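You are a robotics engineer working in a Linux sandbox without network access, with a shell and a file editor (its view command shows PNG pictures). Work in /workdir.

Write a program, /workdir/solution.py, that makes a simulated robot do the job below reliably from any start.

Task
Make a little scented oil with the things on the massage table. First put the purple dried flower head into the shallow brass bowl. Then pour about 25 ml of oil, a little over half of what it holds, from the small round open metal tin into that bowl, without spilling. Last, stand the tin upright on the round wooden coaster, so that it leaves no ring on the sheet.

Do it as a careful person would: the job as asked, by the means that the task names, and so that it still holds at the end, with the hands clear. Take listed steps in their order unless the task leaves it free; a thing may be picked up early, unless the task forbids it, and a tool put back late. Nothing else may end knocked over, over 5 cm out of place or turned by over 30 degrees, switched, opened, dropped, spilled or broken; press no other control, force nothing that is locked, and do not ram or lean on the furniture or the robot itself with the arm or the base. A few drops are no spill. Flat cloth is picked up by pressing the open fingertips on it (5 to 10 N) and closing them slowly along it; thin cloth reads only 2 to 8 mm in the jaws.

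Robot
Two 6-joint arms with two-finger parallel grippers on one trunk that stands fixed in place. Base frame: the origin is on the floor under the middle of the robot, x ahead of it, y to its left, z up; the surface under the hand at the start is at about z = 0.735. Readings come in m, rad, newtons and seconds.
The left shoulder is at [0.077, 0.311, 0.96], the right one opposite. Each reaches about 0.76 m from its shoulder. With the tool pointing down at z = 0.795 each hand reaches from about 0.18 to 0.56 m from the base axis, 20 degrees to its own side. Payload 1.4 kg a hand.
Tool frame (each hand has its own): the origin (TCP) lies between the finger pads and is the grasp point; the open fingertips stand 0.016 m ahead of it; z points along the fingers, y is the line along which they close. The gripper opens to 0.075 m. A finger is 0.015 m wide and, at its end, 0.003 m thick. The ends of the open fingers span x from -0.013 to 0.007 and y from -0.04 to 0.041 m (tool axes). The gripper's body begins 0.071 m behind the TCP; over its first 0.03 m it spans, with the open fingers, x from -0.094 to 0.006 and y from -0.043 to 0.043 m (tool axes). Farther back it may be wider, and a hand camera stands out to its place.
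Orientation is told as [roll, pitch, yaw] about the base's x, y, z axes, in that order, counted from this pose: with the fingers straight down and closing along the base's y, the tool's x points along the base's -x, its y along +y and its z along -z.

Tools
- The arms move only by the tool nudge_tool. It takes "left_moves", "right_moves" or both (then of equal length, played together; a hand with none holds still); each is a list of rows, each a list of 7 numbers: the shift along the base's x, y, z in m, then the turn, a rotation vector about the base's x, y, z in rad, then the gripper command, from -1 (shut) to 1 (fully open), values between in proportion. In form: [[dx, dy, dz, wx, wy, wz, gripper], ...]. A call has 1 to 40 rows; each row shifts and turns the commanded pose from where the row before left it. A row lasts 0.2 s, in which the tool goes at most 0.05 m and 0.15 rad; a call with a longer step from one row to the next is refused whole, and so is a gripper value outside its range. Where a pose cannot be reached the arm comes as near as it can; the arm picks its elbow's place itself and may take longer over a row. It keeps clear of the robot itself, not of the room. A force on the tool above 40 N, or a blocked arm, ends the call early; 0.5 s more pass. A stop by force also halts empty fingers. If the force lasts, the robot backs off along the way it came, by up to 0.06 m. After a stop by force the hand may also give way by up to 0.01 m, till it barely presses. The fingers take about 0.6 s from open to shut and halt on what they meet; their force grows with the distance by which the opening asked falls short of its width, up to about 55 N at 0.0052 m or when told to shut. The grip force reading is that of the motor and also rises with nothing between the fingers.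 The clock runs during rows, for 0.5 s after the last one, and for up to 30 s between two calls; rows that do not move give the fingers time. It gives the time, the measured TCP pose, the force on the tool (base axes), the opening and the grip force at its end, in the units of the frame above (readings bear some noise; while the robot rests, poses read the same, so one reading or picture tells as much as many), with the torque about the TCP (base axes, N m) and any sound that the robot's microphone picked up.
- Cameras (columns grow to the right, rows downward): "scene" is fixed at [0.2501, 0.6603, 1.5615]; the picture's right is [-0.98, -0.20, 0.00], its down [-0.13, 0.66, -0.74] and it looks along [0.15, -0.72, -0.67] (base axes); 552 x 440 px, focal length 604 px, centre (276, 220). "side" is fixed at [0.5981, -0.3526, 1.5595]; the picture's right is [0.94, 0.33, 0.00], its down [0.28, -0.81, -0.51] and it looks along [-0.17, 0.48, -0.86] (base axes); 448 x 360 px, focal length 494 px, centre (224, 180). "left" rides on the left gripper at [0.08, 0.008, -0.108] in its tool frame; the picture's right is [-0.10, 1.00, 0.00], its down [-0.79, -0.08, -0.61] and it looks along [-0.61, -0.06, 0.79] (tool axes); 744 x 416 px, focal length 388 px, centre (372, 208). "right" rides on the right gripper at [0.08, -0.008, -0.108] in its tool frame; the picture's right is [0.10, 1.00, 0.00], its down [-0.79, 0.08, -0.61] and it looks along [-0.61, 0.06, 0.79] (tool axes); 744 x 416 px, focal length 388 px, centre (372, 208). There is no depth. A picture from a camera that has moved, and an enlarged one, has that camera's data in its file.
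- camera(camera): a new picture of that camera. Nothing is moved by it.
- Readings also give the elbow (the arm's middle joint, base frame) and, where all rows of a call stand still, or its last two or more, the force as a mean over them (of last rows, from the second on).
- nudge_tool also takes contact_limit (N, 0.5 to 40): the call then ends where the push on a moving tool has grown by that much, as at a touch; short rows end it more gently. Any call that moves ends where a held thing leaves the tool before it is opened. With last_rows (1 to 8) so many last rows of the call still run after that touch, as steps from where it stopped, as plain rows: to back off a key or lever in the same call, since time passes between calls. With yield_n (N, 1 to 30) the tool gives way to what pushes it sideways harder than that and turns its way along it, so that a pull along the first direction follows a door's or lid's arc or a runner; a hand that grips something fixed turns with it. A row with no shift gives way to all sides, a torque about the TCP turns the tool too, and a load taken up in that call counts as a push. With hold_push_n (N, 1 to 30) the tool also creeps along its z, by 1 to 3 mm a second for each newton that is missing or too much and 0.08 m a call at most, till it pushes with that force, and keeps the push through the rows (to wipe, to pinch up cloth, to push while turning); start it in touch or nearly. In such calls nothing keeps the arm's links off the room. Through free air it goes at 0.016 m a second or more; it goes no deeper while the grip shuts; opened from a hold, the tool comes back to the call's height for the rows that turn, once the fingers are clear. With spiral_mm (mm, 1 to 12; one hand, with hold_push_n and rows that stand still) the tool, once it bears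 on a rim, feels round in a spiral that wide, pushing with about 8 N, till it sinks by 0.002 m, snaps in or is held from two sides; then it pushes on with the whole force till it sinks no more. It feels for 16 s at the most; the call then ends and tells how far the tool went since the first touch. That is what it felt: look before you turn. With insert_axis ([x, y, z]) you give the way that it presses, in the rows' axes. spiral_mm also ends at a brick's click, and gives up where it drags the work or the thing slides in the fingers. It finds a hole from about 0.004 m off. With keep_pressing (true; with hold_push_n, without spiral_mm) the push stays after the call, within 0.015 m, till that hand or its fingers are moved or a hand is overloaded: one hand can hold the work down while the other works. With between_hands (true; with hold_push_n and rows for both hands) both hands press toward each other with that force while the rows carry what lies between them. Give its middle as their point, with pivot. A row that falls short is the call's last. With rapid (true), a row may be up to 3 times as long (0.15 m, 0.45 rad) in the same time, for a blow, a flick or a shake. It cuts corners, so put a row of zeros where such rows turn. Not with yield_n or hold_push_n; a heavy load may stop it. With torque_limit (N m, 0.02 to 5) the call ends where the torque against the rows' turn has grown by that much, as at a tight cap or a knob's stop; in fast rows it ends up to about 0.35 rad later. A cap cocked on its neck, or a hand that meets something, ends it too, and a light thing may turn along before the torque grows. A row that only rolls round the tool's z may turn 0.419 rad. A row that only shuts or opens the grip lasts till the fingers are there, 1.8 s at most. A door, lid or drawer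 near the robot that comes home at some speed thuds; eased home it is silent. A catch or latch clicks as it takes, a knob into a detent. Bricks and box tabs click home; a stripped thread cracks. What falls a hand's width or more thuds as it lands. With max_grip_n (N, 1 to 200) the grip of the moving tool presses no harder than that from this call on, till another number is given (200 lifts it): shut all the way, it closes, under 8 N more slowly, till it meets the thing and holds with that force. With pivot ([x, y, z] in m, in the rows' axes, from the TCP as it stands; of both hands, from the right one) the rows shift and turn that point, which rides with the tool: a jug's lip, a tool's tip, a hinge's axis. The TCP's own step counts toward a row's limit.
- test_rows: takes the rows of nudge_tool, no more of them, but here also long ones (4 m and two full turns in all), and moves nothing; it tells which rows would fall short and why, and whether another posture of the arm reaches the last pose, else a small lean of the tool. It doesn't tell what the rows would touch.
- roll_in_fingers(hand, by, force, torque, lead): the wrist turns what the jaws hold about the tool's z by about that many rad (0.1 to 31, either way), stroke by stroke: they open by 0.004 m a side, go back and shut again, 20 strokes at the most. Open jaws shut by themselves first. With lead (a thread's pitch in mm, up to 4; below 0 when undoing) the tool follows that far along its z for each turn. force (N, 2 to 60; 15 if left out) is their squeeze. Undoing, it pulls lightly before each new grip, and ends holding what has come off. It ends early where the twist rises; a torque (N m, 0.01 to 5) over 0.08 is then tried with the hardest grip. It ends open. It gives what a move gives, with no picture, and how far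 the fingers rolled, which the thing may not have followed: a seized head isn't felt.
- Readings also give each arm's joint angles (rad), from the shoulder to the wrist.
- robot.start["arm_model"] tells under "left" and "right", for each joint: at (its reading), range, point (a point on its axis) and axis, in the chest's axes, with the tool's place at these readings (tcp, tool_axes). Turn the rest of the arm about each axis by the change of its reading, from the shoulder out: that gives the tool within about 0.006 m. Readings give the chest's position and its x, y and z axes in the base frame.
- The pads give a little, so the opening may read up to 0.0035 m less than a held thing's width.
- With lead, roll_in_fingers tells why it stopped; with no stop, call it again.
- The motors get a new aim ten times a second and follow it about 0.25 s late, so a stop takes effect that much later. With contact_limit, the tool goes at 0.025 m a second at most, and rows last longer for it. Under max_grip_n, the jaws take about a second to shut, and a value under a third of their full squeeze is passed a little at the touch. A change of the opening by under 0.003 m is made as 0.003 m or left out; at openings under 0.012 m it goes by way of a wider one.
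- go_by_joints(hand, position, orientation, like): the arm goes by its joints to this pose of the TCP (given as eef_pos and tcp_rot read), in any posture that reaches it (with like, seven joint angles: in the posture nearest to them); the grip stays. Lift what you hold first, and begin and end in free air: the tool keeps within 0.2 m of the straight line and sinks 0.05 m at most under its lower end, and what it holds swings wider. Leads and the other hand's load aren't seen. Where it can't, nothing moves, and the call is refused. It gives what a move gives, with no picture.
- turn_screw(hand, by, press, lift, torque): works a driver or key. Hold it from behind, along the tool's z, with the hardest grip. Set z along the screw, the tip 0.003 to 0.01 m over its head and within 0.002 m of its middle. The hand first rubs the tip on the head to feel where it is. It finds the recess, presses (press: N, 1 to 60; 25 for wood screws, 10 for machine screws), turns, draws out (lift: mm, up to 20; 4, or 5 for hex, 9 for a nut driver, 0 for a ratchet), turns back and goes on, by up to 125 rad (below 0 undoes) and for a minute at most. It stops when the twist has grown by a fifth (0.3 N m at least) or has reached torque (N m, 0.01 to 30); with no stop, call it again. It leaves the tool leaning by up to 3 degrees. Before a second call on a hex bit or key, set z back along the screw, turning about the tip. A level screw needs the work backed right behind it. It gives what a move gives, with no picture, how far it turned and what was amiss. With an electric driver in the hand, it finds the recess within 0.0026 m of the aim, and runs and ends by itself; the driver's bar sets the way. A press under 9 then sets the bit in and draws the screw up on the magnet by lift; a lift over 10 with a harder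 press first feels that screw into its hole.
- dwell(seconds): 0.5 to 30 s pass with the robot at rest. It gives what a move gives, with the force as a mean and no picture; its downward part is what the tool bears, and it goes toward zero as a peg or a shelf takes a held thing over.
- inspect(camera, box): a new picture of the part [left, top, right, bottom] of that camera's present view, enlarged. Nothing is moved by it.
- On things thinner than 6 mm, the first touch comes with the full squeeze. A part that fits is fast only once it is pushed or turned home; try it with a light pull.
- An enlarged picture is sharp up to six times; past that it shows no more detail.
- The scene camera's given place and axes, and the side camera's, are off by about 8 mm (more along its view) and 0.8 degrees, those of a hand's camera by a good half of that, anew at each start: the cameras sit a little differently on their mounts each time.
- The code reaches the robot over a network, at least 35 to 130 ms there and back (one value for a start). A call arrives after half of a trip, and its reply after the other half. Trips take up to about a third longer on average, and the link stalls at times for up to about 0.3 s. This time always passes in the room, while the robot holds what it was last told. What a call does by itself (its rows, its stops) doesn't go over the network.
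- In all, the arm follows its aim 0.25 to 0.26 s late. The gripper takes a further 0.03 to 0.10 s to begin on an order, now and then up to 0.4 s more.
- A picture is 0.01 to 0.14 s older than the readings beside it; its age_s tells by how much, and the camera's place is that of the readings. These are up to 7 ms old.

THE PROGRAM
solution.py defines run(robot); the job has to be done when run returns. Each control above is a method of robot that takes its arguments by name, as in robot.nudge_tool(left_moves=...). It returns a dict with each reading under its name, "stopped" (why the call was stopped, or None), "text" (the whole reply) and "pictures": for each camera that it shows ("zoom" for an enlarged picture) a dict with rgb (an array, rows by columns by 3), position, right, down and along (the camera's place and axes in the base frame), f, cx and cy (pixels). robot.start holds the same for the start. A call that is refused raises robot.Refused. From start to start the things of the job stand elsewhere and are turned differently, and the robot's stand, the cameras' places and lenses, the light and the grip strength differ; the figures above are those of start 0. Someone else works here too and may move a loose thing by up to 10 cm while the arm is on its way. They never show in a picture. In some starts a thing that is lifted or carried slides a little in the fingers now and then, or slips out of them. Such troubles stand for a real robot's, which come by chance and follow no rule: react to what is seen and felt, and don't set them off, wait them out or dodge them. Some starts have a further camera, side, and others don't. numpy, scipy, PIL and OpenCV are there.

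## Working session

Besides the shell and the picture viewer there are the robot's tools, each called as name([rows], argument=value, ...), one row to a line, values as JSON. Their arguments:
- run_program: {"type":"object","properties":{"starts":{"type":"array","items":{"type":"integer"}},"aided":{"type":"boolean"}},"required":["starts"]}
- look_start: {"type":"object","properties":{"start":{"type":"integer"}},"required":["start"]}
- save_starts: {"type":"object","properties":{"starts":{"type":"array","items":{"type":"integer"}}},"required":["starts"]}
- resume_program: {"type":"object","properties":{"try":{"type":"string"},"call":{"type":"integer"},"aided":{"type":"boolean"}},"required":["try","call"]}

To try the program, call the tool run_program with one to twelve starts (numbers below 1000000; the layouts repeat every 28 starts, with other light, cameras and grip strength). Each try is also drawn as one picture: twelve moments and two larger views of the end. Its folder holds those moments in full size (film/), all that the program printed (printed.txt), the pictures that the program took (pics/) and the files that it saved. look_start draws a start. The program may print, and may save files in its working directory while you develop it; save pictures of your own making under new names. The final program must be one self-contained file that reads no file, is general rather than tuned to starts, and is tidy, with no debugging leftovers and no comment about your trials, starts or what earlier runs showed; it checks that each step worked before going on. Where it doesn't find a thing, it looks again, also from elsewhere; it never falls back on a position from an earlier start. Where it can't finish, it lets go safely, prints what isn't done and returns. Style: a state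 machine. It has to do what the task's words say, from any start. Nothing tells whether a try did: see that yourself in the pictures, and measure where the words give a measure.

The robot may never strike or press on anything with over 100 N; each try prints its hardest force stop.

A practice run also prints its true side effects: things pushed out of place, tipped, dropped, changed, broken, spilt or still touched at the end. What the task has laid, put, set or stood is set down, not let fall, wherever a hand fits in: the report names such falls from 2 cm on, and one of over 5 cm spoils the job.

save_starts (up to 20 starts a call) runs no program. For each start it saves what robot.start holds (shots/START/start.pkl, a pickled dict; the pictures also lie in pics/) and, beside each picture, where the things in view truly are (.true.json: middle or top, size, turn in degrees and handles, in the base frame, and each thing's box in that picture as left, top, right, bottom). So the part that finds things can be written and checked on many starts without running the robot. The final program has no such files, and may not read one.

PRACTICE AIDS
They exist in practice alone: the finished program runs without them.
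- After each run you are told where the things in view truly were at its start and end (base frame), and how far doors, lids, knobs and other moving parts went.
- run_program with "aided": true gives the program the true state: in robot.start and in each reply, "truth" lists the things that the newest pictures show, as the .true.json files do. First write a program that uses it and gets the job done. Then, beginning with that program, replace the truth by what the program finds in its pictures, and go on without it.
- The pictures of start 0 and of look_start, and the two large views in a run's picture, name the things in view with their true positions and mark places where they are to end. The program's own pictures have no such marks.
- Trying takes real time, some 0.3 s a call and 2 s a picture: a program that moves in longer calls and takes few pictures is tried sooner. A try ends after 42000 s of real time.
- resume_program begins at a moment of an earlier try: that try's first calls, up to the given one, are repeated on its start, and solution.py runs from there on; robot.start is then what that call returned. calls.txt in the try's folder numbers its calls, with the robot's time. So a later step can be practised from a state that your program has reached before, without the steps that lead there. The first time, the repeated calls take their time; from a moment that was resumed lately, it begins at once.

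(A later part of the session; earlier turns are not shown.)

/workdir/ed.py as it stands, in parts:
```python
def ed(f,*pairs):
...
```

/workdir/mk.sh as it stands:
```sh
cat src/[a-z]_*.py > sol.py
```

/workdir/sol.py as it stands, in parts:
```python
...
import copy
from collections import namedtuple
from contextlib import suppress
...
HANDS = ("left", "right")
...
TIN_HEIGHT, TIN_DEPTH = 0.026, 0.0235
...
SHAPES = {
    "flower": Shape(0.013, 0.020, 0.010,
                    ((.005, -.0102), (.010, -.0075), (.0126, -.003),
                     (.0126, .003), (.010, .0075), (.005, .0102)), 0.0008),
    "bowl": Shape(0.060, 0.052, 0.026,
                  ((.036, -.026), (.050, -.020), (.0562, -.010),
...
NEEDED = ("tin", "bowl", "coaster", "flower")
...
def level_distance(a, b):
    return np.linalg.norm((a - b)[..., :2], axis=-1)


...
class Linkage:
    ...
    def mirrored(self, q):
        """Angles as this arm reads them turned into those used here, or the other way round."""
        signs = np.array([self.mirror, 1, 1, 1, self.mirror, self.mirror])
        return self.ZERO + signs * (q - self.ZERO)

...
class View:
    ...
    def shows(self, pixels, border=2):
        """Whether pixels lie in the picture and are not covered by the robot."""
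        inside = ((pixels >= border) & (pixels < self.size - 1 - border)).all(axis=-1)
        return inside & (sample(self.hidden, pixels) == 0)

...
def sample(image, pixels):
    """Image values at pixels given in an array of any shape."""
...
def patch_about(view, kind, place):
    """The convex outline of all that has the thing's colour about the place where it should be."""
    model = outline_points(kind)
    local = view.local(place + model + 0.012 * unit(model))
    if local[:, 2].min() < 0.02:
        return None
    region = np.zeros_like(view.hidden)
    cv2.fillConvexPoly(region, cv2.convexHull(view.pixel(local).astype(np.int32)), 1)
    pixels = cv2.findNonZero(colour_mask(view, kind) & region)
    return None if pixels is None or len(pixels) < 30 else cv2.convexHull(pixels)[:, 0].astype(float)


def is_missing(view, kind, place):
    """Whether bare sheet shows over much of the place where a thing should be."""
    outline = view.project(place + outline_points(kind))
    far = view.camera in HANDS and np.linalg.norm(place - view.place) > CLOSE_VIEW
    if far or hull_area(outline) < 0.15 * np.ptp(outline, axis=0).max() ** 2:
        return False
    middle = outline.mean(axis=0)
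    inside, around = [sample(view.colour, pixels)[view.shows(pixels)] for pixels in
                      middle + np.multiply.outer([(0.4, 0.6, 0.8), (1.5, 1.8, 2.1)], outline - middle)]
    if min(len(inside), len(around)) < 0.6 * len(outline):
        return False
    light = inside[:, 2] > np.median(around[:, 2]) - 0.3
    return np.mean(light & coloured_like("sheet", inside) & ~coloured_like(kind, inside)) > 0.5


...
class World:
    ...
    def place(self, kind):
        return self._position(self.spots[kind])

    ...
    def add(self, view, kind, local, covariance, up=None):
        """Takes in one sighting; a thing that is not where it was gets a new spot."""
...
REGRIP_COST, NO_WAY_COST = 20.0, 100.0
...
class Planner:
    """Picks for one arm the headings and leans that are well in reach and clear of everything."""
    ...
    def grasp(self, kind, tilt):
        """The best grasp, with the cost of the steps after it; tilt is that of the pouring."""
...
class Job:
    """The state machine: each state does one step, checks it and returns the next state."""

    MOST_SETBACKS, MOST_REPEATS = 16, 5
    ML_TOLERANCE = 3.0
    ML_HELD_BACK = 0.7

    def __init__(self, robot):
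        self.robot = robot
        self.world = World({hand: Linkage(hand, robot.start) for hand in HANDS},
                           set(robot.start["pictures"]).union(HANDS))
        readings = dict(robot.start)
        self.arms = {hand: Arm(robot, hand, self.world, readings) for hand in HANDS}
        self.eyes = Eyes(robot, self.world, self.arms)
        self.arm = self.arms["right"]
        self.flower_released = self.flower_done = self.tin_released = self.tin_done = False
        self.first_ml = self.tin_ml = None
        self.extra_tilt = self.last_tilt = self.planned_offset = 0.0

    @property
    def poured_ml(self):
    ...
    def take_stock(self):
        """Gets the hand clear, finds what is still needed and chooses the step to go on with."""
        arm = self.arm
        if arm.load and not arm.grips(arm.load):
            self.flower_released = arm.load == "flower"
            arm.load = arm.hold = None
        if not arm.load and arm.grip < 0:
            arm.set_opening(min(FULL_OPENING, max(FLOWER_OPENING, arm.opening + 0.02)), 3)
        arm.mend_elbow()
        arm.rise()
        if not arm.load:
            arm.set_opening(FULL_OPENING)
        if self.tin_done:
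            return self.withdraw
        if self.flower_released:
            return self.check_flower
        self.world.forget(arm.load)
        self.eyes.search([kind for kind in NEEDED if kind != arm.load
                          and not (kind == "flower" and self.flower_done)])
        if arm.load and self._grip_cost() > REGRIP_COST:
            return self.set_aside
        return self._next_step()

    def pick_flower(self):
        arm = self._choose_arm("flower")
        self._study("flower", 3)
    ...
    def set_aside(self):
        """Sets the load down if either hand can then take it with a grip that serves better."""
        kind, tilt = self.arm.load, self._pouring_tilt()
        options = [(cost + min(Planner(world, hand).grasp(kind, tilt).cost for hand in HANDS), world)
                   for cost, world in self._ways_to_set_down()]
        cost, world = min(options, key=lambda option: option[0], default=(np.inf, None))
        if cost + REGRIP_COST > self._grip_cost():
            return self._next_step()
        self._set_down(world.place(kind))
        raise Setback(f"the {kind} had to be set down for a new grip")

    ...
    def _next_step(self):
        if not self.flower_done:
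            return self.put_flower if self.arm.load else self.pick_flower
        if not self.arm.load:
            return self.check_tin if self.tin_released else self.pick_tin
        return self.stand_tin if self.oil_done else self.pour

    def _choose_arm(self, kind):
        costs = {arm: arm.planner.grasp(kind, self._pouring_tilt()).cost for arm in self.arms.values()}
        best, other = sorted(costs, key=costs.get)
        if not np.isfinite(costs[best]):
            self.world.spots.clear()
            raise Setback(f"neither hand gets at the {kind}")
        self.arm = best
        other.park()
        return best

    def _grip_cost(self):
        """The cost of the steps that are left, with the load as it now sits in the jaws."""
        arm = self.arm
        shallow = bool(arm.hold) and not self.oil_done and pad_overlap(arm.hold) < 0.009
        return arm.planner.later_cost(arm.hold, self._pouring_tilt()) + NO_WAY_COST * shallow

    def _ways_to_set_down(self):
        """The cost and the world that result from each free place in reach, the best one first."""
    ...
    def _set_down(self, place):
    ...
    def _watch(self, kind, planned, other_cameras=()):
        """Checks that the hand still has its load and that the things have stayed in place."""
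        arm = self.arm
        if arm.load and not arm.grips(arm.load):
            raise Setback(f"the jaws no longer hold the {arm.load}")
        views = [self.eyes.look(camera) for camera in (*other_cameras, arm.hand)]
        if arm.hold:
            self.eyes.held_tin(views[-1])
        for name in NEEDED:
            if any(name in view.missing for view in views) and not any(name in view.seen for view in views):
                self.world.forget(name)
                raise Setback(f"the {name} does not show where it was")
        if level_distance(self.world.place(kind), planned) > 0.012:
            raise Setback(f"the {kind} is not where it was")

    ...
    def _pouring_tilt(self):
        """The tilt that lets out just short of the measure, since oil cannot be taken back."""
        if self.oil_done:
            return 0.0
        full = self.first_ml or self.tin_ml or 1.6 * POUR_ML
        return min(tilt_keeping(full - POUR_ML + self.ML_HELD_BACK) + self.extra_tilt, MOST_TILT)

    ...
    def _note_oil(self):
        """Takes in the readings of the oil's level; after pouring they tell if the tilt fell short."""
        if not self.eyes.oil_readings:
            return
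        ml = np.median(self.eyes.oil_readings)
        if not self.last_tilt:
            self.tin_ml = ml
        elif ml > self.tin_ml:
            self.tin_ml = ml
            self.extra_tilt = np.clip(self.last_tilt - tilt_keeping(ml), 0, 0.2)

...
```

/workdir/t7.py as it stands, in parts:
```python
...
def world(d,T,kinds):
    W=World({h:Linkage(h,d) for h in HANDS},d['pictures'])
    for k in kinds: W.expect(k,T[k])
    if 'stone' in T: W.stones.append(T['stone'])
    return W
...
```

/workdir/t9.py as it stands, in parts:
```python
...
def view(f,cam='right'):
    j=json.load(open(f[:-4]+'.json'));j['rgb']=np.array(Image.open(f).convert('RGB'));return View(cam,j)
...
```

```bash
cd /workdir && cat src/d_world.py src/f_arm.py
```

```text
# ---------------------------------------------------------------- what is where

# Where a thing stands: its x and y among the unknowns, and its height over the sheet.
Spot = namedtuple("Spot", "slot height")
# A thing's place in camera axes; for the tin also the direction of the vertical.
Sighting = namedtuple("Sighting", "view spot local covariance up")
FINGERTIPS = np.array([[0.006, -0.0395, 0.0155], [0.006, 0.0395, 0.0155]])


def cross_matrix(v):
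    return np.cross(np.eye(3), v)


class World:
    """Least-squares estimate of the things' places and of the errors of arms and cameras."""

    def __init__(self, linkages, cameras):
        self.linkages = linkages
        self.prior, self.spread, self.state = np.zeros(0), np.zeros(0), np.zeros(0)
        self.covariance = np.zeros((0, 0))
        self.sheet = self._unknowns([0.003], [SHEET_Z])
        self.feet = {h: self._unknowns([.004, .004, .004, .012, .012, .004]) for h in HANDS}
        self.offsets = {h: self._unknowns([.01, .01, .015, .04, .035, .05]) for h in HANDS}
        self.sag = {h: self._unknowns([1e-4, .0008, .001, .004, .006, .01],
                                      [0, .0008, .0005, .005, .005, .005]) for h in HANDS}
        self.mounts = {c: self._unknowns((0.55 if c in HANDS else 1.0)
                                         * np.array([.008, .008, .016, .012, .012, .012]))
                       for c in cameras}
        self.spots, self.sightings, self.fingertips, self.stones = {}, [], {}, []

    def _unknowns(self, spread, mean=0.0):
        slot = slice(len(self.state), len(self.state) + len(spread))
        mean = np.zeros(len(spread)) + mean
        self.prior, self.state = np.append(self.prior, mean), np.append(self.state, mean)
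        self.spread = np.append(self.spread, spread)
        self.covariance = np.pad(self.covariance, (0, len(mean)))
        self.covariance[slot, slot] = np.diag(np.square(spread))
        return slot

    @property
    def sheet_z(self):
        return self.state[self.sheet][0]

    def aloft(self, tcp):
        """Points raised, where need be, to the height at which hands travel."""
        return np.maximum(tcp, [-np.inf, -np.inf, self.sheet_z + TRAVEL_HEIGHT])

    def _position(self, spot):
        return np.append(self.state[spot.slot], self.sheet_z + spot.height)

    def place(self, kind):
        return self._position(self.spots[kind])

    def knows(self, kind):
        return kind in self.spots

    def forget(self, kind):
        self.spots.pop(kind, None)

    def expect(self, kind, place):
        height = SHAPES[kind].middle
        if kind == "tin" and self.knows("coaster"):
            height += SHAPES["coaster"].height * (level_distance(place, self.place("coaster")) < 0.04)
        self.spots[kind] = Spot(self._unknowns([0.1, 0.1], place[:2]), height)

    def supposing(self, kind, place):
        """A copy of the world in which a thing stands at this place."""
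        world = copy.copy(self)
        world.spots = dict(self.spots)
        world.expect(kind, place)
        return world

    def free_places(self, kind):
        """Places with room for a thing; they lie between things that were seen, so on the table."""
        seen = np.unique([self._position(sighting.spot) for sighting in self.sightings], axis=0)
        places = np.vstack([seen] + [np.linspace(*pair, 5)[1:-1] for pair in combinations(seen, 2)])
        gaps = [level_distance(places, self.place(name)) - SHAPES[name].radius for name in self.spots]
        gap = np.minimum(np.min(gaps, axis=0, initial=1), self.stone_distance(places) - 0.02)
        return places[np.broadcast_to(gap > SHAPES[kind].radius + 0.015, len(places))]

    def stone_distance(self, points):
        """How far points are from the place where the white stone was seen most often."""
        if not self.stones:
            return np.inf
        stones = np.array(self.stones)
        votes = np.sum(level_distance(stones[:, None], stones) < 0.02, axis=1)
        return level_distance(points, stones[votes == votes.max()][-1])

    def _joint_error(self, hand, joints):
        torque = self.linkages[hand].gravity_torque(joints)
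        return self.state[self.offsets[hand]] + self.state[self.sag[hand]] * torque

    def posture(self, hand, joints):
        """The true TCP, tool axes, joint points and joint axes that go with these readings."""
        linkage, foot = self.linkages[hand], self.state[self.feet[hand]]
        tcp, tool, points, hinges = linkage.forward(joints + self._joint_error(hand, joints))
        tilt = turn(foot[3:])
        shift = linkage.base + foot[:3] - tilt @ linkage.base
        return tilt @ tcp + shift, tilt @ tool, points @ tilt.T + shift, hinges @ tilt.T

    def joints_for(self, hand, tcp, axes):
        """The readings at which the tool truly has this pose."""
        linkage, foot = self.linkages[hand], self.state[self.feet[hand]]
        back = turn(-foot[3:])
        joints = linkage.inverse(linkage.base + back @ (tcp - linkage.base - foot[:3]), back @ axes)
        return joints - self._joint_error(hand, joints)

    def camera_pose(self, camera, joints, place, axes):
        """True place and axes of a camera, and how its shift and turn vary with the unknowns."""
        slope = np.zeros((6, len(self.state)))
        if camera in HANDS:
            linkage = self.linkages[camera]
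            read_tcp, read_tool, _, _ = linkage.forward(joints)
            tcp, tool, points, hinges = self.posture(camera, joints)
            place, axes = tcp + tool @ read_tool.T @ (place - read_tcp), tool @ read_tool.T @ axes
            motion = np.hstack([np.cross(hinges, place - points), hinges]).T
            slope[:, self.offsets[camera]] = motion
            slope[:, self.sag[camera]] = motion * linkage.gravity_torque(joints)
            slope[:, self.feet[camera]] = np.block([[np.eye(3), cross_matrix(points[0] - place)],
                                                    [np.zeros((3, 3)), np.eye(3)]])
        slope[:, self.mounts[camera]] = np.kron(np.eye(2), axes)
        return (*self.mounted(camera, place, axes), slope)

    def mounted(self, camera, place, axes):
        """A camera's place and axes, in any frame, with the error of its mount added."""
        mount = self.state[self.mounts[camera]]
        return place + axes @ mount[:3], axes @ turn(mount[3:])

    def correct(self, view):
        view.place, view.axes, view.slope = self.camera_pose(view.camera, view.joints,
                                                             view.read_place, view.read_axes)

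    def sight_slope(self, view, spot):
        """How a thing's position in camera axes varies with the unknowns."""
        slope = cross_matrix(self._position(spot) - view.place) @ view.slope[3:] - view.slope[:3]
        slope[:2, spot.slot] += np.eye(2)
        slope[2, self.sheet] += 1
        return view.axes.T @ slope

    def worth_of(self, view, kinds):
        """How much sightings of these things in this view would tell."""
        if not kinds:
            return 0.0
        slope = np.vstack([self.sight_slope(view, self.spots[kind])[:2]
                           / (0.0005 + 0.003 * np.linalg.norm(self.place(kind) - view.place))
                           for kind in kinds])
        return np.linalg.slogdet(np.eye(len(slope)) + slope @ self.covariance @ slope.T)[1]

    def add(self, view, kind, local, covariance, up=None):
        """Takes in one sighting; a thing that is not where it was gets a new spot."""
        play = np.hypot(0.0005, 0.0015 * local[2]) if view.camera in HANDS else 0.0004
        covariance = covariance + play ** 2 * np.eye(3)
        before = dict(self.spots)
        if kind not in before or self._surprise(view, kind, local, covariance) > 5:
            self.expect(kind, view.place + view.axes @ local)
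            if self._surprise(view, kind, local, covariance) > 4:
                self.spots = before
                return False
        self.sightings.append(Sighting(view, self.spots[kind], local, covariance, up))
        self.solve()
        return True

    def _surprise(self, view, kind, local, covariance):
        self.correct(view)
        slope = self.sight_slope(view, self.spots[kind])
        miss = local - view.local(self.place(kind))
        return np.sqrt(miss @ np.linalg.solve(covariance + slope @ self.covariance @ slope.T, miss))

    def _equations(self):
        """Slope, miss and covariance of every measurement."""
        for view in {sighting.view for sighting in self.sightings}:
            self.correct(view)
        for view, spot, local, covariance, up in self.sightings:
            yield self.sight_slope(view, spot), local - view.local(self._position(spot)), covariance
            if up is not None:
                yield (view.axes.T @ cross_matrix(UP) @ view.slope[3:], up - UP @ view.axes,
                       0.01 ** 2 * np.eye(3))
        for hand, tips in self.fingertips.items():
            mount = self.state[self.mounts[hand]]
            for nominal, seen in zip(*tips):
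                tip = (nominal - mount[:3]) @ turn(mount[3:])
                flatten = np.column_stack([np.eye(2), -tip[:2] / tip[2]]) / tip[2]
                slope = np.zeros((2, len(self.state)))
                slope[:, self.mounts[hand]] = flatten @ np.hstack([-np.eye(3), cross_matrix(tip)])
                yield slope, seen - tip[:2] / tip[2], 0.002 ** 2 * np.eye(2)

    def solve(self):
        for tolerance in (100, 3):
            information = np.diag(self.spread ** -2)
            pull = information @ (self.prior - self.state)
            for slope, miss, covariance in self._equations():
                weight = np.linalg.inv(covariance)
                weight /= np.sqrt(1 + miss @ weight @ miss / tolerance ** 2)
                information += slope.T @ weight @ slope
                pull += slope.T @ weight @ miss
            self.covariance = np.linalg.inv(information)
            self.state = self.state + self.covariance @ pull


# ---------------------------------------------------------------- arms

class Setback(Exception):
    """A step did not work out; the message says what was seen or felt."""


def eased_calls(seconds):
    """Shares of a move at the ends of its rows, call by call, each with a soft start and stop."""
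    rows = int(np.ceil(seconds / ROW_SECONDS)) + 4
    calls = int(np.ceil(rows / 40))
    s = np.linspace(0, 1, rows // calls + 1)[1:]
    return [(call + s - np.sin(2 * np.pi * s) / (2 * np.pi)) / calls for call in range(calls)]


class Arm:
    """Moves one hand to true poses, making up for reading errors and joint friction."""

    FRICTION = np.array([.004, .009, .006, .005, .005, .005])
    BACKLASH = np.array([.0024, .0005, 0, 0, .001, .0005])
    STROKE, STROKE_ASKED = 0.009, 0.0087

    def __init__(self, robot, hand, world, readings):
        self.robot, self.hand, self.world, self.readings = robot, hand, world, readings
        self.linkage, self.planner = world.linkages[hand], Planner(world, hand)
        self.grip, self.slack = 1.0, np.zeros(6)
        self.load = self.hold = None
        self._restart_from_reading()

    @property
    def joints(self):
        return self.linkage.mirrored(np.delete(self.readings[self.hand + "_joint angles"], 2)) + self.slack

    @property
    def opening(self):
        return self.readings[self.hand + "_grip_width"]

    @property
    def push(self):
        return self.readings[self.hand + "_contact_force"][2]

    def read_pose(self):
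        rotation = Rotation.from_euler("xyz", self.readings[self.hand + "_tcp_rot"])
        return np.array(self.readings[self.hand + "_eef_pos"]), rotation.as_matrix() @ FINGERS_DOWN

    def pose(self):
        return self.world.posture(self.hand, self.joints)[:2]

    def aim(self):
        return self.world.posture(self.hand, self.aimed_joints)[:2]

    def solids(self, with_links):
        """The convex parts of the hand and of a tin in it, as point sets in the base frame."""
        tcp, axes, joints, _ = self.world.posture(self.hand, self.joints)
        parts = hand_parts(self.opening)[:None if with_links else 2]
        parts += [tin_points(self.hold)] if self.hold else []
        corners = np.stack(grid(*[(-0.045, 0.045)] * 3), axis=1)
        links = [np.vstack([a + corners, b + corners]) for a, b in zip(joints, joints[1:])]
        return [tcp + part @ axes.T for part in parts] + links * with_links

    def grip_force(self):
        """The mean of a few readings, since each is noisy."""
        replies = [self.robot.dwell(seconds=0.5) for _ in range(3)]
        self.readings.update(replies[-1])
        return np.mean([reply[self.hand + "_grip_force"] for reply in replies])

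    def grips(self, kind):
        if kind == "flower":
            return self.opening > 0.012 and self.grip_force() > 0.2
        return 0.053 < self.opening < 0.064

    def _restart_from_reading(self):
        self.command, self.aimed_joints, self.trim = self.read_pose(), self.joints, np.zeros(6)

    def _row(self):
        """The row that takes the command to the aimed joints plus their trim."""
        tcp, axes, _, _ = self.linkage.forward(
            np.clip(self.aimed_joints + self.trim, Linkage.LOW, Linkage.HIGH))
        step = np.append(tcp - self.command[0], turn_vector(axes @ self.command[1].T))
        self.command = tcp, axes
        return step.tolist() + [self.grip]

    def _send(self, rows, **options):
        try:
            reply = self.robot.nudge_tool(**{self.hand + "_moves": rows}, **options)
        except self.robot.Refused as refusal:
            self._restart_from_reading()
            raise Setback(f"a move was refused: {refusal}") from refusal
        before = self.joints
        self.readings.update(reply)
        self.slack = np.clip(self.slack + before - self.joints, -self.BACKLASH, self.BACKLASH)
        short = [f"{key}: {reply[key]}" for key in reply if "out of reach" in key]
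        if reply["stopped"] or short:
            self._restart_from_reading()
            raise Setback(f"the {self.hand} arm stopped: {reply['stopped'] or short[0]}")

    def follow(self, tcps, frames):
        """Goes through true poses, one row each."""
        rows = []
        for tcp, axes in zip(tcps, frames):
            joints = self.world.joints_for(self.hand, tcp, axes)
            change, self.aimed_joints = joints - self.aimed_joints, joints
            self.trim += ((self.FRICTION * np.sign(change) - self.trim)
                          * np.minimum(1, np.abs(change) / 0.03))
            rows.append(self._row())
        self._send(rows)

    def move(self, tcp, axes, speed=0.09):
        origin = self.aim()
        length = max(np.linalg.norm(tcp - origin[0]),
                     0.35 * np.linalg.norm(turn_vector(axes @ origin[1].T)))
        for shares in eased_calls(length / speed):
            self.follow(*self.linkage.swing(origin, (tcp, axes), shares))

    def settle(self, tolerance=0.0012):
        """Leans the command against the joints' friction until the hand is at its aim."""
        for _ in range(8):
            (tcp, axes), (wanted_tcp, wanted_axes) = self.pose(), self.aim()
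            if (np.linalg.norm(tcp - wanted_tcp) < tolerance
                    and np.linalg.norm(turn_vector(axes @ wanted_axes.T)) < 6 * tolerance):
                return
            self.trim += 0.8 * np.clip(self.aimed_joints - self.joints, -0.03, 0.03)
            self._send([self._row()])

    def touch_down(self, gap):
        """Lowers the load over the gap that is left, in steps, until the hand follows no more."""
        tcp, axes = self.aim()
        goal = tcp - gap * UP
        self.move(goal + 0.003 * UP, axes, 0.01)
        free_push, heights = self.push, []
        for depth in np.arange(-0.002, 0.014, 0.001):
            self.follow([goal - depth * UP], [axes])
            heights.append(self.pose()[0][2] - goal[2])
            stalled = len(heights) > 3 and heights[-4] - heights[-1] < 0.0008
            if self.push > free_push + 6 or (stalled and heights[-1] < 0.0015):
                break
        self.move(goal + heights[-1] * UP, axes, 0.01)
        if abs(heights[-1]) > gap:
            raise Setback(f"the {self.load} came to rest {1000 * heights[-1]:.0f} mm off its height")

    def rise(self):
        """Goes straight up until the hand is over everything on the sheet."""
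        tcp, axes = self.aim()
        if self.world.aloft(tcp)[2] > tcp[2] + 0.003:
            self.move(self.world.aloft(tcp), axes, 0.025 if self.load else 0.05)

    def mend_elbow(self):
        """Brings the elbow back if it has gone over to the wrong side of the stretched arm."""
        if self.joints[2] > Linkage.STRETCHED + 0.05:
            return
        tcp, axes = self.read_pose()
        tcp = self.world.aloft(tcp) + 0.1 * (self.linkage.base - tcp)
        joints = self.linkage.mirrored(self.linkage.inverse(tcp, axes))
        self.readings.update(self.robot.go_by_joints(
            hand=self.hand, position=tcp.tolist(), like=np.insert(joints, 2, 0).tolist(),
            orientation=self.readings[self.hand + "_tcp_rot"]))
        self._restart_from_reading()

    def travel(self, tcp, axes):
        """Goes to a pose over the top of everything on the sheet."""
        speed = 0.05 if self.load else 0.09
        self.rise()
        goal = self.world.aloft(tcp), axes
        if not self.planner.way_is_free(self.aim(), goal):
            self.move(*self.planner.detour(self.aim(), goal), speed)
        self.move(*goal, speed)
        if tcp[2] < goal[0][2]:
            self.move(tcp, axes, speed / 2)

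    def turn_to(self, inward, radius, lean):
        """Goes to a pose high over the sheet, turned inward by an angle; a held tin stays upright."""
        if self.hold:
            yaw = max(inward, -0.3) * self.linkage.mirror
            offset, axes = 0.42 * level_vector(yaw) - 0.11 * UP, level_axes(self.hold, yaw)
        else:
            yaw = inward * self.linkage.mirror
            offset, axes = radius * level_vector(yaw) + 0.02 * UP, tool_axes(yaw, lean)
        if np.linalg.norm(self.linkage.base + offset - self.aim()[0]) > 0.03:
            self.travel(self.linkage.base + offset, axes)

    def park(self):
        self.turn_to(-0.8, 0.25, 0.1)

    def set_opening(self, opening, rows=1, **options):
        """Takes the jaws to an opening; more rows do it more gently."""
        openings = np.linspace(self.opening, opening, rows + 1)[1:]
        grips = np.clip(2 * openings / FULL_OPENING - 1, -1, 1).tolist()
        self.grip = grips[-1]
        self._send([[0.0] * 6 + [grip] for grip in grips + grips[-1:]], **options)

    def let_go(self, opening):
        rows = 4 if self.hold else 1
        self.load = self.hold = None
        self.set_opening(opening, rows)

    def squeeze(self, force):
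        """Shuts the jaws with a bounded force and waits until they stand still."""
        self.grip = -1.0
        for _ in range(8):
            before = self.opening
            self._send([[0.0] * 6 + [self.grip]] * 3, max_grip_n=force)
            if abs(self.opening - before) < 0.0004:
                return

    def pinch(self, width):
        """Takes the flower, which is at most this wide, lightly between the jaws.

        The jaws move by whole millimetres, and if they end 0.5 mm wider than asked they hop on
        by 3 mm, which crushes it. So each stroke is asked a little short, and ends a little
        narrower than the last, until the jaws feel the flower.
        """
        goal = width
        for _ in range(12):
            with suppress(Setback):
                self.set_opening(goal + self.STROKE)
            self.grip = 2 * (self.opening - self.STROKE_ASKED) / FULL_OPENING - 1
            with suppress(Setback):
                self._send([[0.0] * 6 + [self.grip]])
            force = self.grip_force()
            if force > 1.0 or goal < 0.6 * width:
                return
            goal = self.opening + force / FLOWER_STIFFNESS - 0.0017
```

```bash
cd /workdir && cat src/g_eyes.py; cat expA.py expB.py expR.py; cat show.py ed.py; ls runs | tail -30
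```

```text
# ---------------------------------------------------------------- looking

class Eyes:
    """Takes pictures and feeds what they show into the estimate of the world."""

    def __init__(self, robot, world, arms):
        self.robot, self.world, self.arms = robot, world, arms
        self.fixed = [camera for camera in robot.start["pictures"] if camera not in HANDS]
        self.lightest, self.templates, self.visited, self.oil_readings = {}, {}, [], []
        for camera in HANDS + tuple(self.fixed):
            self.look(camera, robot.start["pictures"].get(camera))

    def look(self, camera, picture=None):
        """A new view, which names the things that it has seen and those that it finds missing."""
        view = self._view(camera, picture or self.robot.camera(camera=camera)["pictures"][camera])
        if camera in HANDS and self.arms[camera].opening > FULL_OPENING - 0.001:
            self._note_open_hand(view)
        held = [arm.load for arm in self.arms.values()]
        for kind in [kind for kind in NEEDED if kind not in held]:
            if self._sight(view, kind):
                view.seen.add(kind)
            elif self.world.knows(kind) and is_missing(view, kind, self.world.place(kind)):
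                view.missing.add(kind)
            if kind == "tin" and self.world.knows(kind) and kind not in view.missing:
                view.hide(tin_points(Rim(self.world.place(kind) - TIN_HEIGHT / 2 * UP, -UP)))
        stones = find_blobs(view, "stone", self.world.sheet_z + SHAPES["stone"].middle)
        self.world.stones += [stone.place for stone in stones[:1]]
        return view

    def _view(self, camera, picture):
        view = View(camera, picture, self.arms[camera].joints if camera in HANDS else None)
        self.world.correct(view)
        for hand in [camera] if camera in HANDS else HANDS:
            for solid in self.arms[hand].solids(with_links=hand != camera):
                view.hide(solid)
        return view

    def _enlarge(self, view, local):
        """An enlarged view of a tin that lies at this place in camera axes."""
        middle, reach = view.pixel(local), 0.046 * view.f * np.linalg.norm(local) / local[2] ** 2
        box = np.clip([middle - reach, middle + reach], 0, view.size).astype(int)
        reply = self.robot.inspect(camera=view.camera, box=box.ravel().tolist())
        return self._view(view.camera, reply["pictures"]["zoom"])

    def _note_open_hand(self, view):
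        """Keeps how the camera sits on the hand, and finds the fingertips, which tell that better."""
        hand, (tcp, axes) = view.camera, self.arms[view.camera].read_pose()
        if hand not in self.templates:
            self.templates[hand] = view, (view.read_place - tcp) @ axes, axes.T @ view.read_axes
        self.lightest[hand] = np.maximum(self.lightest.get(hand, -9), view.colour[..., 2])
        nominal = (tcp + FINGERTIPS @ axes.T - view.read_place) @ view.read_axes
        tips = find_fingertips(self.lightest[hand], view.pixel(nominal))
        if tips is not None:
            self.world.fingertips[hand] = nominal, (tips - view.centre) / view.f

    def _sight(self, view, kind):
        """Measures a thing where it should be or, if it is not there, where it shows instead."""
        world = self.world
        blobs = find_blobs(view, kind, world.sheet_z + SHAPES[kind].middle)
        if world.knows(kind):
            place = world.place(kind)
            if self._measure(view, kind, patch_about(view, kind, place), place):
                return True
            blobs = [blob for blob in blobs if level_distance(blob.place, place) < 0.14]
        return any(self._measure(view, kind, blob.hull, blob.place) for blob in blobs[:3])

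    def _measure(self, view, kind, hull, guess):
        if kind == "tin":
            close = np.linalg.norm(guess - view.place) < CLOSE_VIEW
            likely = hull is not None or (close and not is_missing(view, kind, guess))
            return likely and self._measure_tin(view, guess)
        fitted = None if hull is None else fit_outline(view, kind, hull, guess)
        return fitted is not None and self.world.add(view, kind, *fitted)

    def _measure_tin(self, view, guess):
        middle, up = view.local(guess + TIN_HEIGHT / 2 * UP), UP @ view.axes
        edge_on = unit(middle) @ up > -0.17
        if edge_on or view.shows(view.pixel(middle + tin_edges(middle, up)[0])).mean() < 0.7:
            return False
        view = self._enlarge(view, middle)
        rim = RimFinder(view, Rim(middle, up)).find(0.012)
        if rim is None or angle_between(rim.axis, up) > 0.12:
            return False
        covariance = 0.0003 ** 2 * np.eye(3) + 0.008 ** 2 * np.outer(rim.middle, rim.middle)
        if not self.world.add(view, "tin", rim.middle - TIN_HEIGHT / 2 * rim.axis, covariance, rim.axis):
            return False
        self._gauge(view, rim, rim.axis)
        return True

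    def _gauge(self, view, rim, up):
        upright, steep = angle_between(rim.axis, up) < 0.1, unit(rim.middle) @ up < -0.4
        ml = gauge_oil(view, rim, up) if upright and steep else None
        if ml is not None:
            self.oil_readings.append(ml)

    def held_tin(self, view):
        """Measures how the tin now sits in the jaws, and its oil if the camera can see that."""
        arm = self.arms[view.camera]
        place, axes = self.world.mounted(arm.hand, *self.templates[arm.hand][1:])
        guess = Rim((arm.hold.middle - place) @ axes, arm.hold.axis @ axes)
        view = self._enlarge(view, guess.middle)
        view.hidden[:] = 0
        finder = RimFinder(view, guess)
        rim = (finder.find(0.006, np.linspace(-0.15, 0.15, 7))
               or finder.find(0.014, np.linspace(-0.42, 0.42, 13)))
        if rim is not None:
            arm.hold = Rim(place + axes @ rim.middle, axes @ rim.axis)
            self._gauge(view, rim, UP @ view.axes)

    def flower_near(self, view, place, distance):
        """Whether the view shows the flower about this place, as in the jaws or in the bowl."""
        whole = hull_area(view.project(place + outline_points("flower")))
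        return any(hull_area(hull) > 0.2 * whole
                   and level_distance(view.on_plane(hull.mean(axis=0), place[2]), place) < distance
                   for hull in patches(view, "flower"))

    def study(self, arm, kind, count):
        """Looks at a thing from the new viewpoints that tell the most; says if it was seen."""
        seen = False
        for _ in range(count):
            arm.travel(*self._best_viewpoint(arm, kind))
            seen |= kind in self.look(arm.hand).seen
        return seen

    def _best_viewpoint(self, arm, kind):
        world, (template, mount_place, mount_axes) = self.world, self.templates[arm.hand]
        view, options = copy.copy(template), []
        tcps, frames = arm.planner.viewpoints(kind)
        for i in np.random.default_rng(len(self.visited)).permutation(len(tcps))[:150]:
            view.read_place, view.read_axes = tcps[i] + frames[i] @ mount_place, frames[i] @ mount_axes
            view.joints = arm.linkage.inverse(tcps[i], frames[i])
            world.correct(view)
            shown = [name for name in world.spots if view.shows(
                view.project(world.place(name) + 1.3 * outline_points(name)), border=15).all()]
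            gain = world.worth_of(view, shown) + 100 * (kind in shown)
            gain -= sum(10 for place in self.visited if np.linalg.norm(place - view.place) < 0.03)
            options.append((gain, i, view.place))
        if not options:
            raise Setback(f"the {arm.hand} hand cannot get a view of the {kind}")
        _, best, place = max(options)
        self.visited.append(place)
        return tcps[best], frames[best]

    def search(self, kinds):
        """Looks from more and more places until all these things are found."""
        places = self._search_places()
        while not all(map(self.world.knows, kinds)):
            cameras = next(places, None)
            if cameras is None:
                missing = [kind for kind in kinds if not self.world.knows(kind)]
                raise Setback("no camera shows the " + " or the ".join(missing))
            for camera in cameras:
                self.look(camera)

    def _search_places(self):
        yield self.fixed
        for arm in self.arms.values():
            arm.park()
        yield self.fixed
        for arm in sorted(self.arms.values(), key=lambda arm: bool(arm.load)):
            for pose in ((.0, .26, .0), (.6, .26, .0), (.5, .36, .2), (-.2, .36, .2)):
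                arm.turn_to(*pose)
                yield [arm.hand] + self.fixed
            arm.park()


def PREPARE(R):
    R.start=dict(R.start);R.start['pictures']={k:v for k,v in R.start['pictures'].items() if k!='side'}
def EXPERIMENT(job,R):
    done=set();orig=job._grip_serves
    def serves():
        if job.arm.load not in done:
            done.add(job.arm.load);return False
        return orig()
    job._grip_serves=serves
    job.run()
def PREPARE(R):
    R.start=dict(R.start);R.start['pictures']={k:v for k,v in R.start['pictures'].items() if k!='side'}
def PREPARE(R):
    R.start=dict(R.start);R.start.setdefault('arm_model',{'right':{'point':[[.06,-.3,0]]},'left':{'point':[[.06,.3,0]]}})
    R.start.update(R.dwell(seconds=.5));R.start['pictures']={c:R.camera(camera=c)['pictures'][c] for c in ('scene','left','right')}
def EXPERIMENT(job,R):
    job.flower_done=True;job.world.forget('flower');job.run()
import sys,re,glob
# short digest of dev.txt
for d in sys.argv[1:]:
  for f in sorted(glob.glob(f'runs/{d}*/dev.txt')):
    print('#####',f);L=open(f).read().splitlines();last=None;res=[]
    for i,l in enumerate(L):
        nxt=L[i+1] if i+1<len(L) else ''
        if ' res ' in l: res.append(l.split()[3]+'/'+l.split()[5]);continue
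        if res: print('         res',' '.join(res));res=[]
        if '== take_stock' in l: continue
        if ' look ' in l and not ('MISSING' in l or 'squeeze' in nxt or 'pinch' in nxt or 'SETBACK' in nxt or 'withdraw' in nxt): continue
        if ' hold ' in l and 'SETB' not in l:
            v=[float(x) for x in re.findall(r'-?\d+\.?\d*',l.split('hold')[1].split('tilt')[0])]
            ch=last is None or max(abs(v[0]-last[0]),abs(v[2]-last[2]),abs(v[3]-last[3]),abs(v[4]-last[4]))>2
            last=v
            if not(ch or '==' in nxt or ' res ' in nxt or 'SETB' in nxt or float(l.split('tilt')[1].split()[0])>47): continue
        if 'feet' in l: continue
        print(l[:175])
def ed(f,*pairs):
    s=open(f).read()
    for p in pairs:
        if len(p)==2:
            assert s.count(p[0])==1,(f,p[0],s.count(p[0]));s=s.replace(*p)
        else:
            a=s.index(p[0]);b=s.index(p[1],a) if p[1] else len(s);s=s[:a]+p[2]+s[b:]
    open(f,'w').write(s)
040_start11
040_start13
040_start14
040_start15
040_start9
041_start9
042_start9
043_start9
044_start16
044_start17
044_start7
044_start9
045_start28
045_start39
045_start40
046_start39
047_start39
048_start39
049_start39
050_start39
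051_start39
052_start39
053_start39
054_start39
055_start9
056_start40
057_start28
058_start28
059_start28
060_start28
```

```bash
cd /workdir && python3 show.py 060 | head -90; cat runs/060_start28/printed.txt
```

```text
##### runs/060_start28/dev.txt
  6   838 == pick_tin
 38   884 look left t[10.4  1.3] b[11.6  1.6] c[9.7 0.2] z0.4 [ 547. -112.  755.]  
 40   887    squeeze 6 0.0598 7.3
 41   888    squeeze 20 0.0594 19.4
 44   893    hold [-12.1   0.2  -1. ] [47.7  0.1] tilt 1.3 ml 3 [29.7] ov 25 (1, array([10.3,  1.9,  1.1])) 0.0594 19.8
 44   893 == set_aside
 66   928    hold [-12.2   0.2  -1.2] [47.2  0.4] tilt 0.3 ml 3 [29.7] ov 25 (1, array([11.9,  1.4,  1.6])) 0.0594 19.8
         res 763.9/1.3 760.5/1.8 758.1/2.0 757.2/1.9 755.4/1.0 753.2/0.6 753.4/1.5 753.5/0.3 753.2/3.2 752.9/2.4
 78   941    down [ 545.9 -112.5  753. ] [ 545.4 -112.2  752.9] [2.4, -2.1, -1.4]
 79   942 SETBACK set_aside the tin had to be set down for a new grip
 81   946 == pick_tin
124  1002 look left t[11.3  0.4] b[12.2  3.1] c[13.3  0.7] z1.4 [ 546. -116.  755.]  
126  1006    squeeze 6 0.0596 6.8
127  1007    squeeze 20 0.0592 19.7
130  1012    hold [-8.9  0.  -1. ] [47.2  0.2] tilt 0.9 ml 5 [29.7] ov 22 (1, array([11.3,  1. ,  2. ])) 0.0592 20.0
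130  1012 == set_aside
150  1057    hold [-8.8  0.1 -0.9] [47.2  0. ] tilt 0.1 ml 5 [29.7] ov 22 (1, array([12.6,  1.4,  2.7])) 0.0592 19.3
         res 755.7/1.4 756.3/0.0 756.0/2.0 756.2/3.4
156  1065    down [ 547.7 -109.8  756.3] [ 547.5 -110.6  756.3] [-1.7, 0.4, 1.3]
157  1066 SETBACK set_aside the tin had to be set down for a new grip
159  1070 == pick_tin
208  1126 look left t[12.5  2.2] b[12.3  2.9] c[13.5  0.2] z1.2 [ 547. -108.  752.]  
210  1129    squeeze 6 0.0596 6.3
211  1130    squeeze 20 0.0594 19.8
214  1135    hold [-13.5   0.2  -1.6] [47.   0.1] tilt 1.0 ml 3 [29.2] ov 26 (1, array([11.1,  0.5,  2.5])) 0.0594 19.5
214  1135 == set_aside
219  1167    hold [-12.7  -0.3   1.6] [46.8 -0.4] tilt 0.6 ml 3 [29.2] ov 21 (2, array([10.6, -1. ,  1.9])) 0.0594 19.8
241  1186    hold [-12.7  -0.3   1.8] [47.2 -0.7] tilt 0.2 ml 3 [29.2] ov 21 (1, array([12.5,  0.6,  0.9])) 0.0594 19.8
         res 754.8/1.8 753.6/2.7 753.0/2.0 754.1/2.3
247  1193    down [ 544.5 -102.6  753.4] [ 545.7 -105.   754.2] [-1.0, 0.6, 1.3]
248  1195 SETBACK set_aside the tin had to be set down for a new grip
250  1199 == pick_tin
265  1222    DETOUR [522.8  10.4 837.8]
288  1246 look left t[11.1 -0.2] b[11.   2.3] c[13.4 -0.3] z0.7 [ 544. -107.  754.]  
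290  1250    squeeze 6 0.0596 6.5
291  1251    squeeze 20 0.0592 19.4
294  1256    hold [-9.9 -0.1 -1.3] [47.4  0.1] tilt 0.8 ml 3 [29.4] ov 23 (1, array([11.5,  0.9,  1.4])) 0.0592 19.6
294  1256 == set_aside
299  1294    hold [-8.2  0.1 -1.8] [45.3 -0.3] tilt 1.7 ml 3 [29.4] ov 21 (1, array([12.3,  1.2,  0.5])) 0.0592 18.9
321  1314    hold [-8.   0.1 -2.2] [45.1 -0.4] tilt 0.2 ml 3 [29.4] ov 21 (1, array([11.8,  1. ,  1.4])) 0.0592 18.2
         res 762.1/1.0 760.9/1.5 759.1/2.7 754.4/1.8 754.4/3.3 754.7/2.5 755.0/1.5
330  1323    down [ 542.8 -111.7  755.1] [ 543.2 -111.2  755.1] [-3.2, 3.2, 1.2]
331  1325 SETBACK set_aside the tin had to be set down for a new grip
333  1329 == pick_tin
368  1373 look left t[12.   1.9] b[11.9  3.2] C[15.  1.] z0.3 [ 541. -110.  755.]  
370  1377    squeeze 6 0.0594 7.3
371  1378    squeeze 20 0.0592 19.7
374  1383    hold [-9.7  0.2 -0.2] [43.6 -0.3] tilt 1.3 ml 5 [29.4] ov 22 (1, array([13.1,  2.2,  1.1])) 0.0592 20.2
374  1383 == set_aside
375  1383 == pour
375  1383    way [0.8 0.8 0. ]
400  1452    hold [-10.4   0.2   0.5] [44.1 -0.3] tilt 53.0 ml 5 [29.4] ov 22 (53, array([10.1,  4. ,  1.2])) 0.059 19.4
409  1474    hold [-10.3   0.2   0.3] [44.1 -0.3] tilt 0.3 ml 0 [] ov 22 (0, array([11.7,  3. , -0.6])) 0.059 19.0
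410  1476 == set_aside
411  1476 == stand_tin
433  1530    hold [-10.4   0.1   0.5] [44.1 -0.4] tilt 18.0 ml 0 [] ov 22 (18, array([11.2,  1.8,  6.6])) 0.059 19.0
         res 781.3/3.3 781.0/2.3 782.0/2.1 781.1/2.0 781.5/3.0 781.8/2.0 781.6/5.7 781.4/5.1 781.9/4.2 781.9/2.5 782.7/4.1 783.1/2.6 783.1/4.2 783.0/4.7 782.4/3.7 782.8/5.0
451  1548    down [737.4  49.1 782.6] [731.5  50.5 782.9] [4.7, -1.4, -1.6]
454  1554 == check_tin
460  1564 look left t[17.3  1.3] b[11.4  2.4] C[18.8 -4.8] z-0.0 [613. 180. 897.]  
460  1564 == withdraw
461  1572 ml 29.66946727047938 5.368960306849075 56.13915873596435 0.0
set_aside: the tin had to be set down for a new grip
set_aside: the tin had to be set down for a new grip
set_aside: the tin had to be set down for a new grip
set_aside: the tin had to be set down for a new grip
Done (about 24 ml poured)
```

```bash
cd /workdir && for d in runs/0[3-6]*; do [ -f $d/dev.txt ] && echo $d $(grep -h ' ml [0-9][0-9]*\.' $d/dev.txt | tail -1 | cut -c1-100); done; ls runs/057_start28; cat runs/057_start28/printed.txt
```

```text
runs/040_start10 209 311 ml 31.141616409854315 6.840896253671988 51.48338205562199 0.0
runs/040_start11 233 330 ml 30.801889685383173 6.501416119918482 52.4853423965281 0.0
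runs/040_start13 222 317 ml 30.575405202402415 6.681292247932362 53.17652888976644 1.2251899897185652
runs/040_start14 256 370 ml 30.801889685383173 6.568050006441979 52.4853423965281 0.19881735014163976
runs/040_start15 242 322 ml 31.028374168363936 7.247503455384259 51.81198094259327 1.4763860847686339
runs/040_start9 363 509 ml 30.801889685383173 6.501416119918482 52.4853423965281 0.0
runs/044_start16 219 309 ml 30.688647443892794 6.388364647473403 52.82827067642074 0.0
runs/044_start17 316 468 ml 30.801889685383173 6.501416119918482 52.4853423965281 0.0
runs/044_start7 241 336 ml 30.801889685383173 6.501416119918482 52.4853423965281 0.0
runs/044_start9 228 343 ml 30.801889685383173 6.501416119918482 52.4853423965281 0.0
runs/045_start28
runs/045_start39 409 622 ml 30.801889685383173 6.501416119918482 52.4853423965281 0.0
runs/045_start40 395 584 ml 31.141616409854315 6.840896253671988 51.48338205562199 0.0
runs/057_start28 247 323 ml 31.028374168363936 6.728194572120938 51.81198094259327 0.0
runs/058_start28 137 412 ml 30.575405202402415 6.568050006441979 53.17652888976644 0.8900038433799763
runs/059_start28 558 1700 ml 30.915131926873556 6.614602925489216 52.14716708893186 0.0
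runs/060_start28 461 1572 ml 29.66946727047938 5.368960306849075 56.13915873596435 0.0
calls.txt
dev.txt
film
film.png
pics
printed.txt
solution.py
Done (about 24 ml poured)
```

```bash
cd /workdir && cp -r src src_060 && python3 - <<'E'
from ed import ed
ed('src/h_job.py',
("    MOST_SETBACKS, MOST_REPEATS = 16, 5\n","    MOST_SETBACKS, MOST_REPEATS, MOST_REGRIPS = 16, 5, 2\n"),
("        self.extra_tilt = self.last_tilt = self.planned_offset = 0.0\n","        self.extra_tilt = self.last_tilt = self.planned_offset = 0.0\n        self.regrips = Counter()\n"),
("""        if arm.load and self._grip_cost() > REGRIP_COST:
            return self.set_aside
        return self._next_step()
""","""        step = self._next_step()
        if arm.load and self.regrips[step] < self.MOST_REGRIPS and self._grip_cost() > REGRIP_COST:
            return self.set_aside
        return step
"""),
("""            return self._next_step()
        self._set_down(world.place(kind))
""","""            return self._next_step()
        self.regrips[self._next_step()] += 1
        self._set_down(world.place(kind))
"""))
ed('src/a_geom.py',("from collections import namedtuple","from collections import Counter, namedtuple"))
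E
sh mk.sh; awk 'length>100{print FILENAME":"FNR": "length}' src/*.py; python3 -m pyflakes sol.py 2>&1 | head
```

```text
src/b_vision.py:138: 101
src/b_vision.py:149: 103
src/d_world.py:63: 102
src/d_world.py:77: 102
src/f_arm.py:31: 107
src/f_arm.py:138: 101
src/f_arm.py:170: 102
src/g_eyes.py:46: 102
src/g_eyes.py:85: 105
src/g_eyes.py:130: 103
src/h_job.py:167: 101
src/h_job.py:193: 103
src/h_job.py:288: 108
src/h_job.py:339: 103
python3.13: No module named pyflakes
```

```bash
cd /workdir && python3 - <<'E'
from ed import ed
ed('src/b_vision.py',
("""    return None if pixels is None or len(pixels) < 30 else cv2.convexHull(pixels)[:, 0].astype(float)
""","""    if pixels is None or len(pixels) < 30:
        return None
    return cv2.convexHull(pixels)[:, 0].astype(float)
"""),
("""    inside, around = [sample(view.colour, pixels)[view.shows(pixels)] for pixels in
                      middle + np.multiply.outer([(0.4, 0.6, 0.8), (1.5, 1.8, 2.1)], outline - middle)]
""","""    rings = middle + np.multiply.outer([(0.4, 0.6, 0.8), (1.5, 1.8, 2.1)], outline - middle)
    inside, around = [sample(view.colour, pixels)[view.shows(pixels)] for pixels in rings]
"""))
ed('src/d_world.py',
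("""            height += SHAPES["coaster"].height * (level_distance(place, self.place("coaster")) < 0.04)
""","""            on_coaster = level_distance(place, self.place("coaster")) < 0.04
            height += SHAPES["coaster"].height * on_coaster
"""),
("""        gaps = [level_distance(places, self.place(name)) - SHAPES[name].radius for name in self.spots]
""","""        gaps = [level_distance(places, self.place(name)) - SHAPES[name].radius
                for name in self.spots]
"""))
ed('src/f_arm.py',
("""        return self.linkage.mirrored(np.delete(self.readings[self.hand + "_joint angles"], 2)) + self.slack
""","""        angles = np.delete(self.readings[self.hand + "_joint angles"], 2)
        return self.linkage.mirrored(angles) + self.slack
"""),
("""f"the {self.load} came to rest {1000 * heights[-1]:.0f} mm off its height")""","""f"the {self.load} stopped {1000 * heights[-1]:.0f} mm off its height")"""),
('''"""Goes to a pose high over the sheet, turned inward by an angle; a held tin stays upright."""''','''"""Goes high over the sheet, turned inward by an angle; a held tin stays upright."""'''))
ed('src/g_eyes.py',
('''"""Keeps how the camera sits on the hand, and finds the fingertips, which tell that better."""''','''"""Keeps how the camera sits on the hand; the fingertips in its view tell that better."""'''),
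("""        if not self.world.add(view, "tin", rim.middle - TIN_HEIGHT / 2 * rim.axis, covariance, rim.axis):
""","""        centre = rim.middle - TIN_HEIGHT / 2 * rim.axis
        if not self.world.add(view, "tin", centre, covariance, rim.axis):
"""),
("""            view.read_place, view.read_axes = tcps[i] + frames[i] @ mount_place, frames[i] @ mount_axes
""","""            view.read_place = tcps[i] + frames[i] @ mount_place
            view.read_axes = frames[i] @ mount_axes
"""))
ed('src/h_job.py',
("""        options = [(cost + min(Planner(world, hand).grasp(kind, tilt).cost for hand in HANDS), world)
                   for cost, world in self._ways_to_set_down()]
""","""        options = [(cost + Planner(world, hand).grasp(kind, tilt).cost, world)
                   for cost, world in self._ways_to_set_down() for hand in HANDS]
"""),
("""        costs = {arm: arm.planner.grasp(kind, self._pouring_tilt()).cost for arm in self.arms.values()}
""","""        tilt = self._pouring_tilt()
        costs = {arm: arm.planner.grasp(kind, tilt).cost for arm in self.arms.values()}
"""),
("""        for name in NEEDED:
            if any(name in view.missing for view in views) and not any(name in view.seen for view in views):
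""","""        for name in NEEDED:
            seen = any(name in view.seen for view in views)
            if not seen and any(name in view.missing for view in views):
"""),
('''"""Takes in the readings of the oil's level; after pouring they tell if the tilt fell short."""''','''"""Takes in the oil's level as seen; after pouring it tells if the tilt fell short."""'''))
E
sh mk.sh; awk 'length>100{print FILENAME":"FNR": "length}' src/*.py
python3 - <<'E'
import ast,re,collections
s=open('/workdir/sol.py').read();t=ast.parse(s)
names=[n.name for n in ast.walk(t) if isinstance(n,(ast.FunctionDef,ast.ClassDef))]
names+=[x.id for n in ast.walk(t) if isinstance(n,ast.Assign) for tg in n.targets for x in ast.walk(tg) if isinstance(x,ast.Name)]
names+=[x.attr for n in ast.walk(t) if isinstance(n,ast.Assign) for tg in n.targets for x in ast.walk(tg) if isinstance(x,ast.Attribute)]
for n in sorted(set(names)):
    if len(re.findall(r'\b'+n+r'\b',s))<2: print('unused',n)
E
cat sol.py dev.py > solution.py
```

```text
(no output)
```

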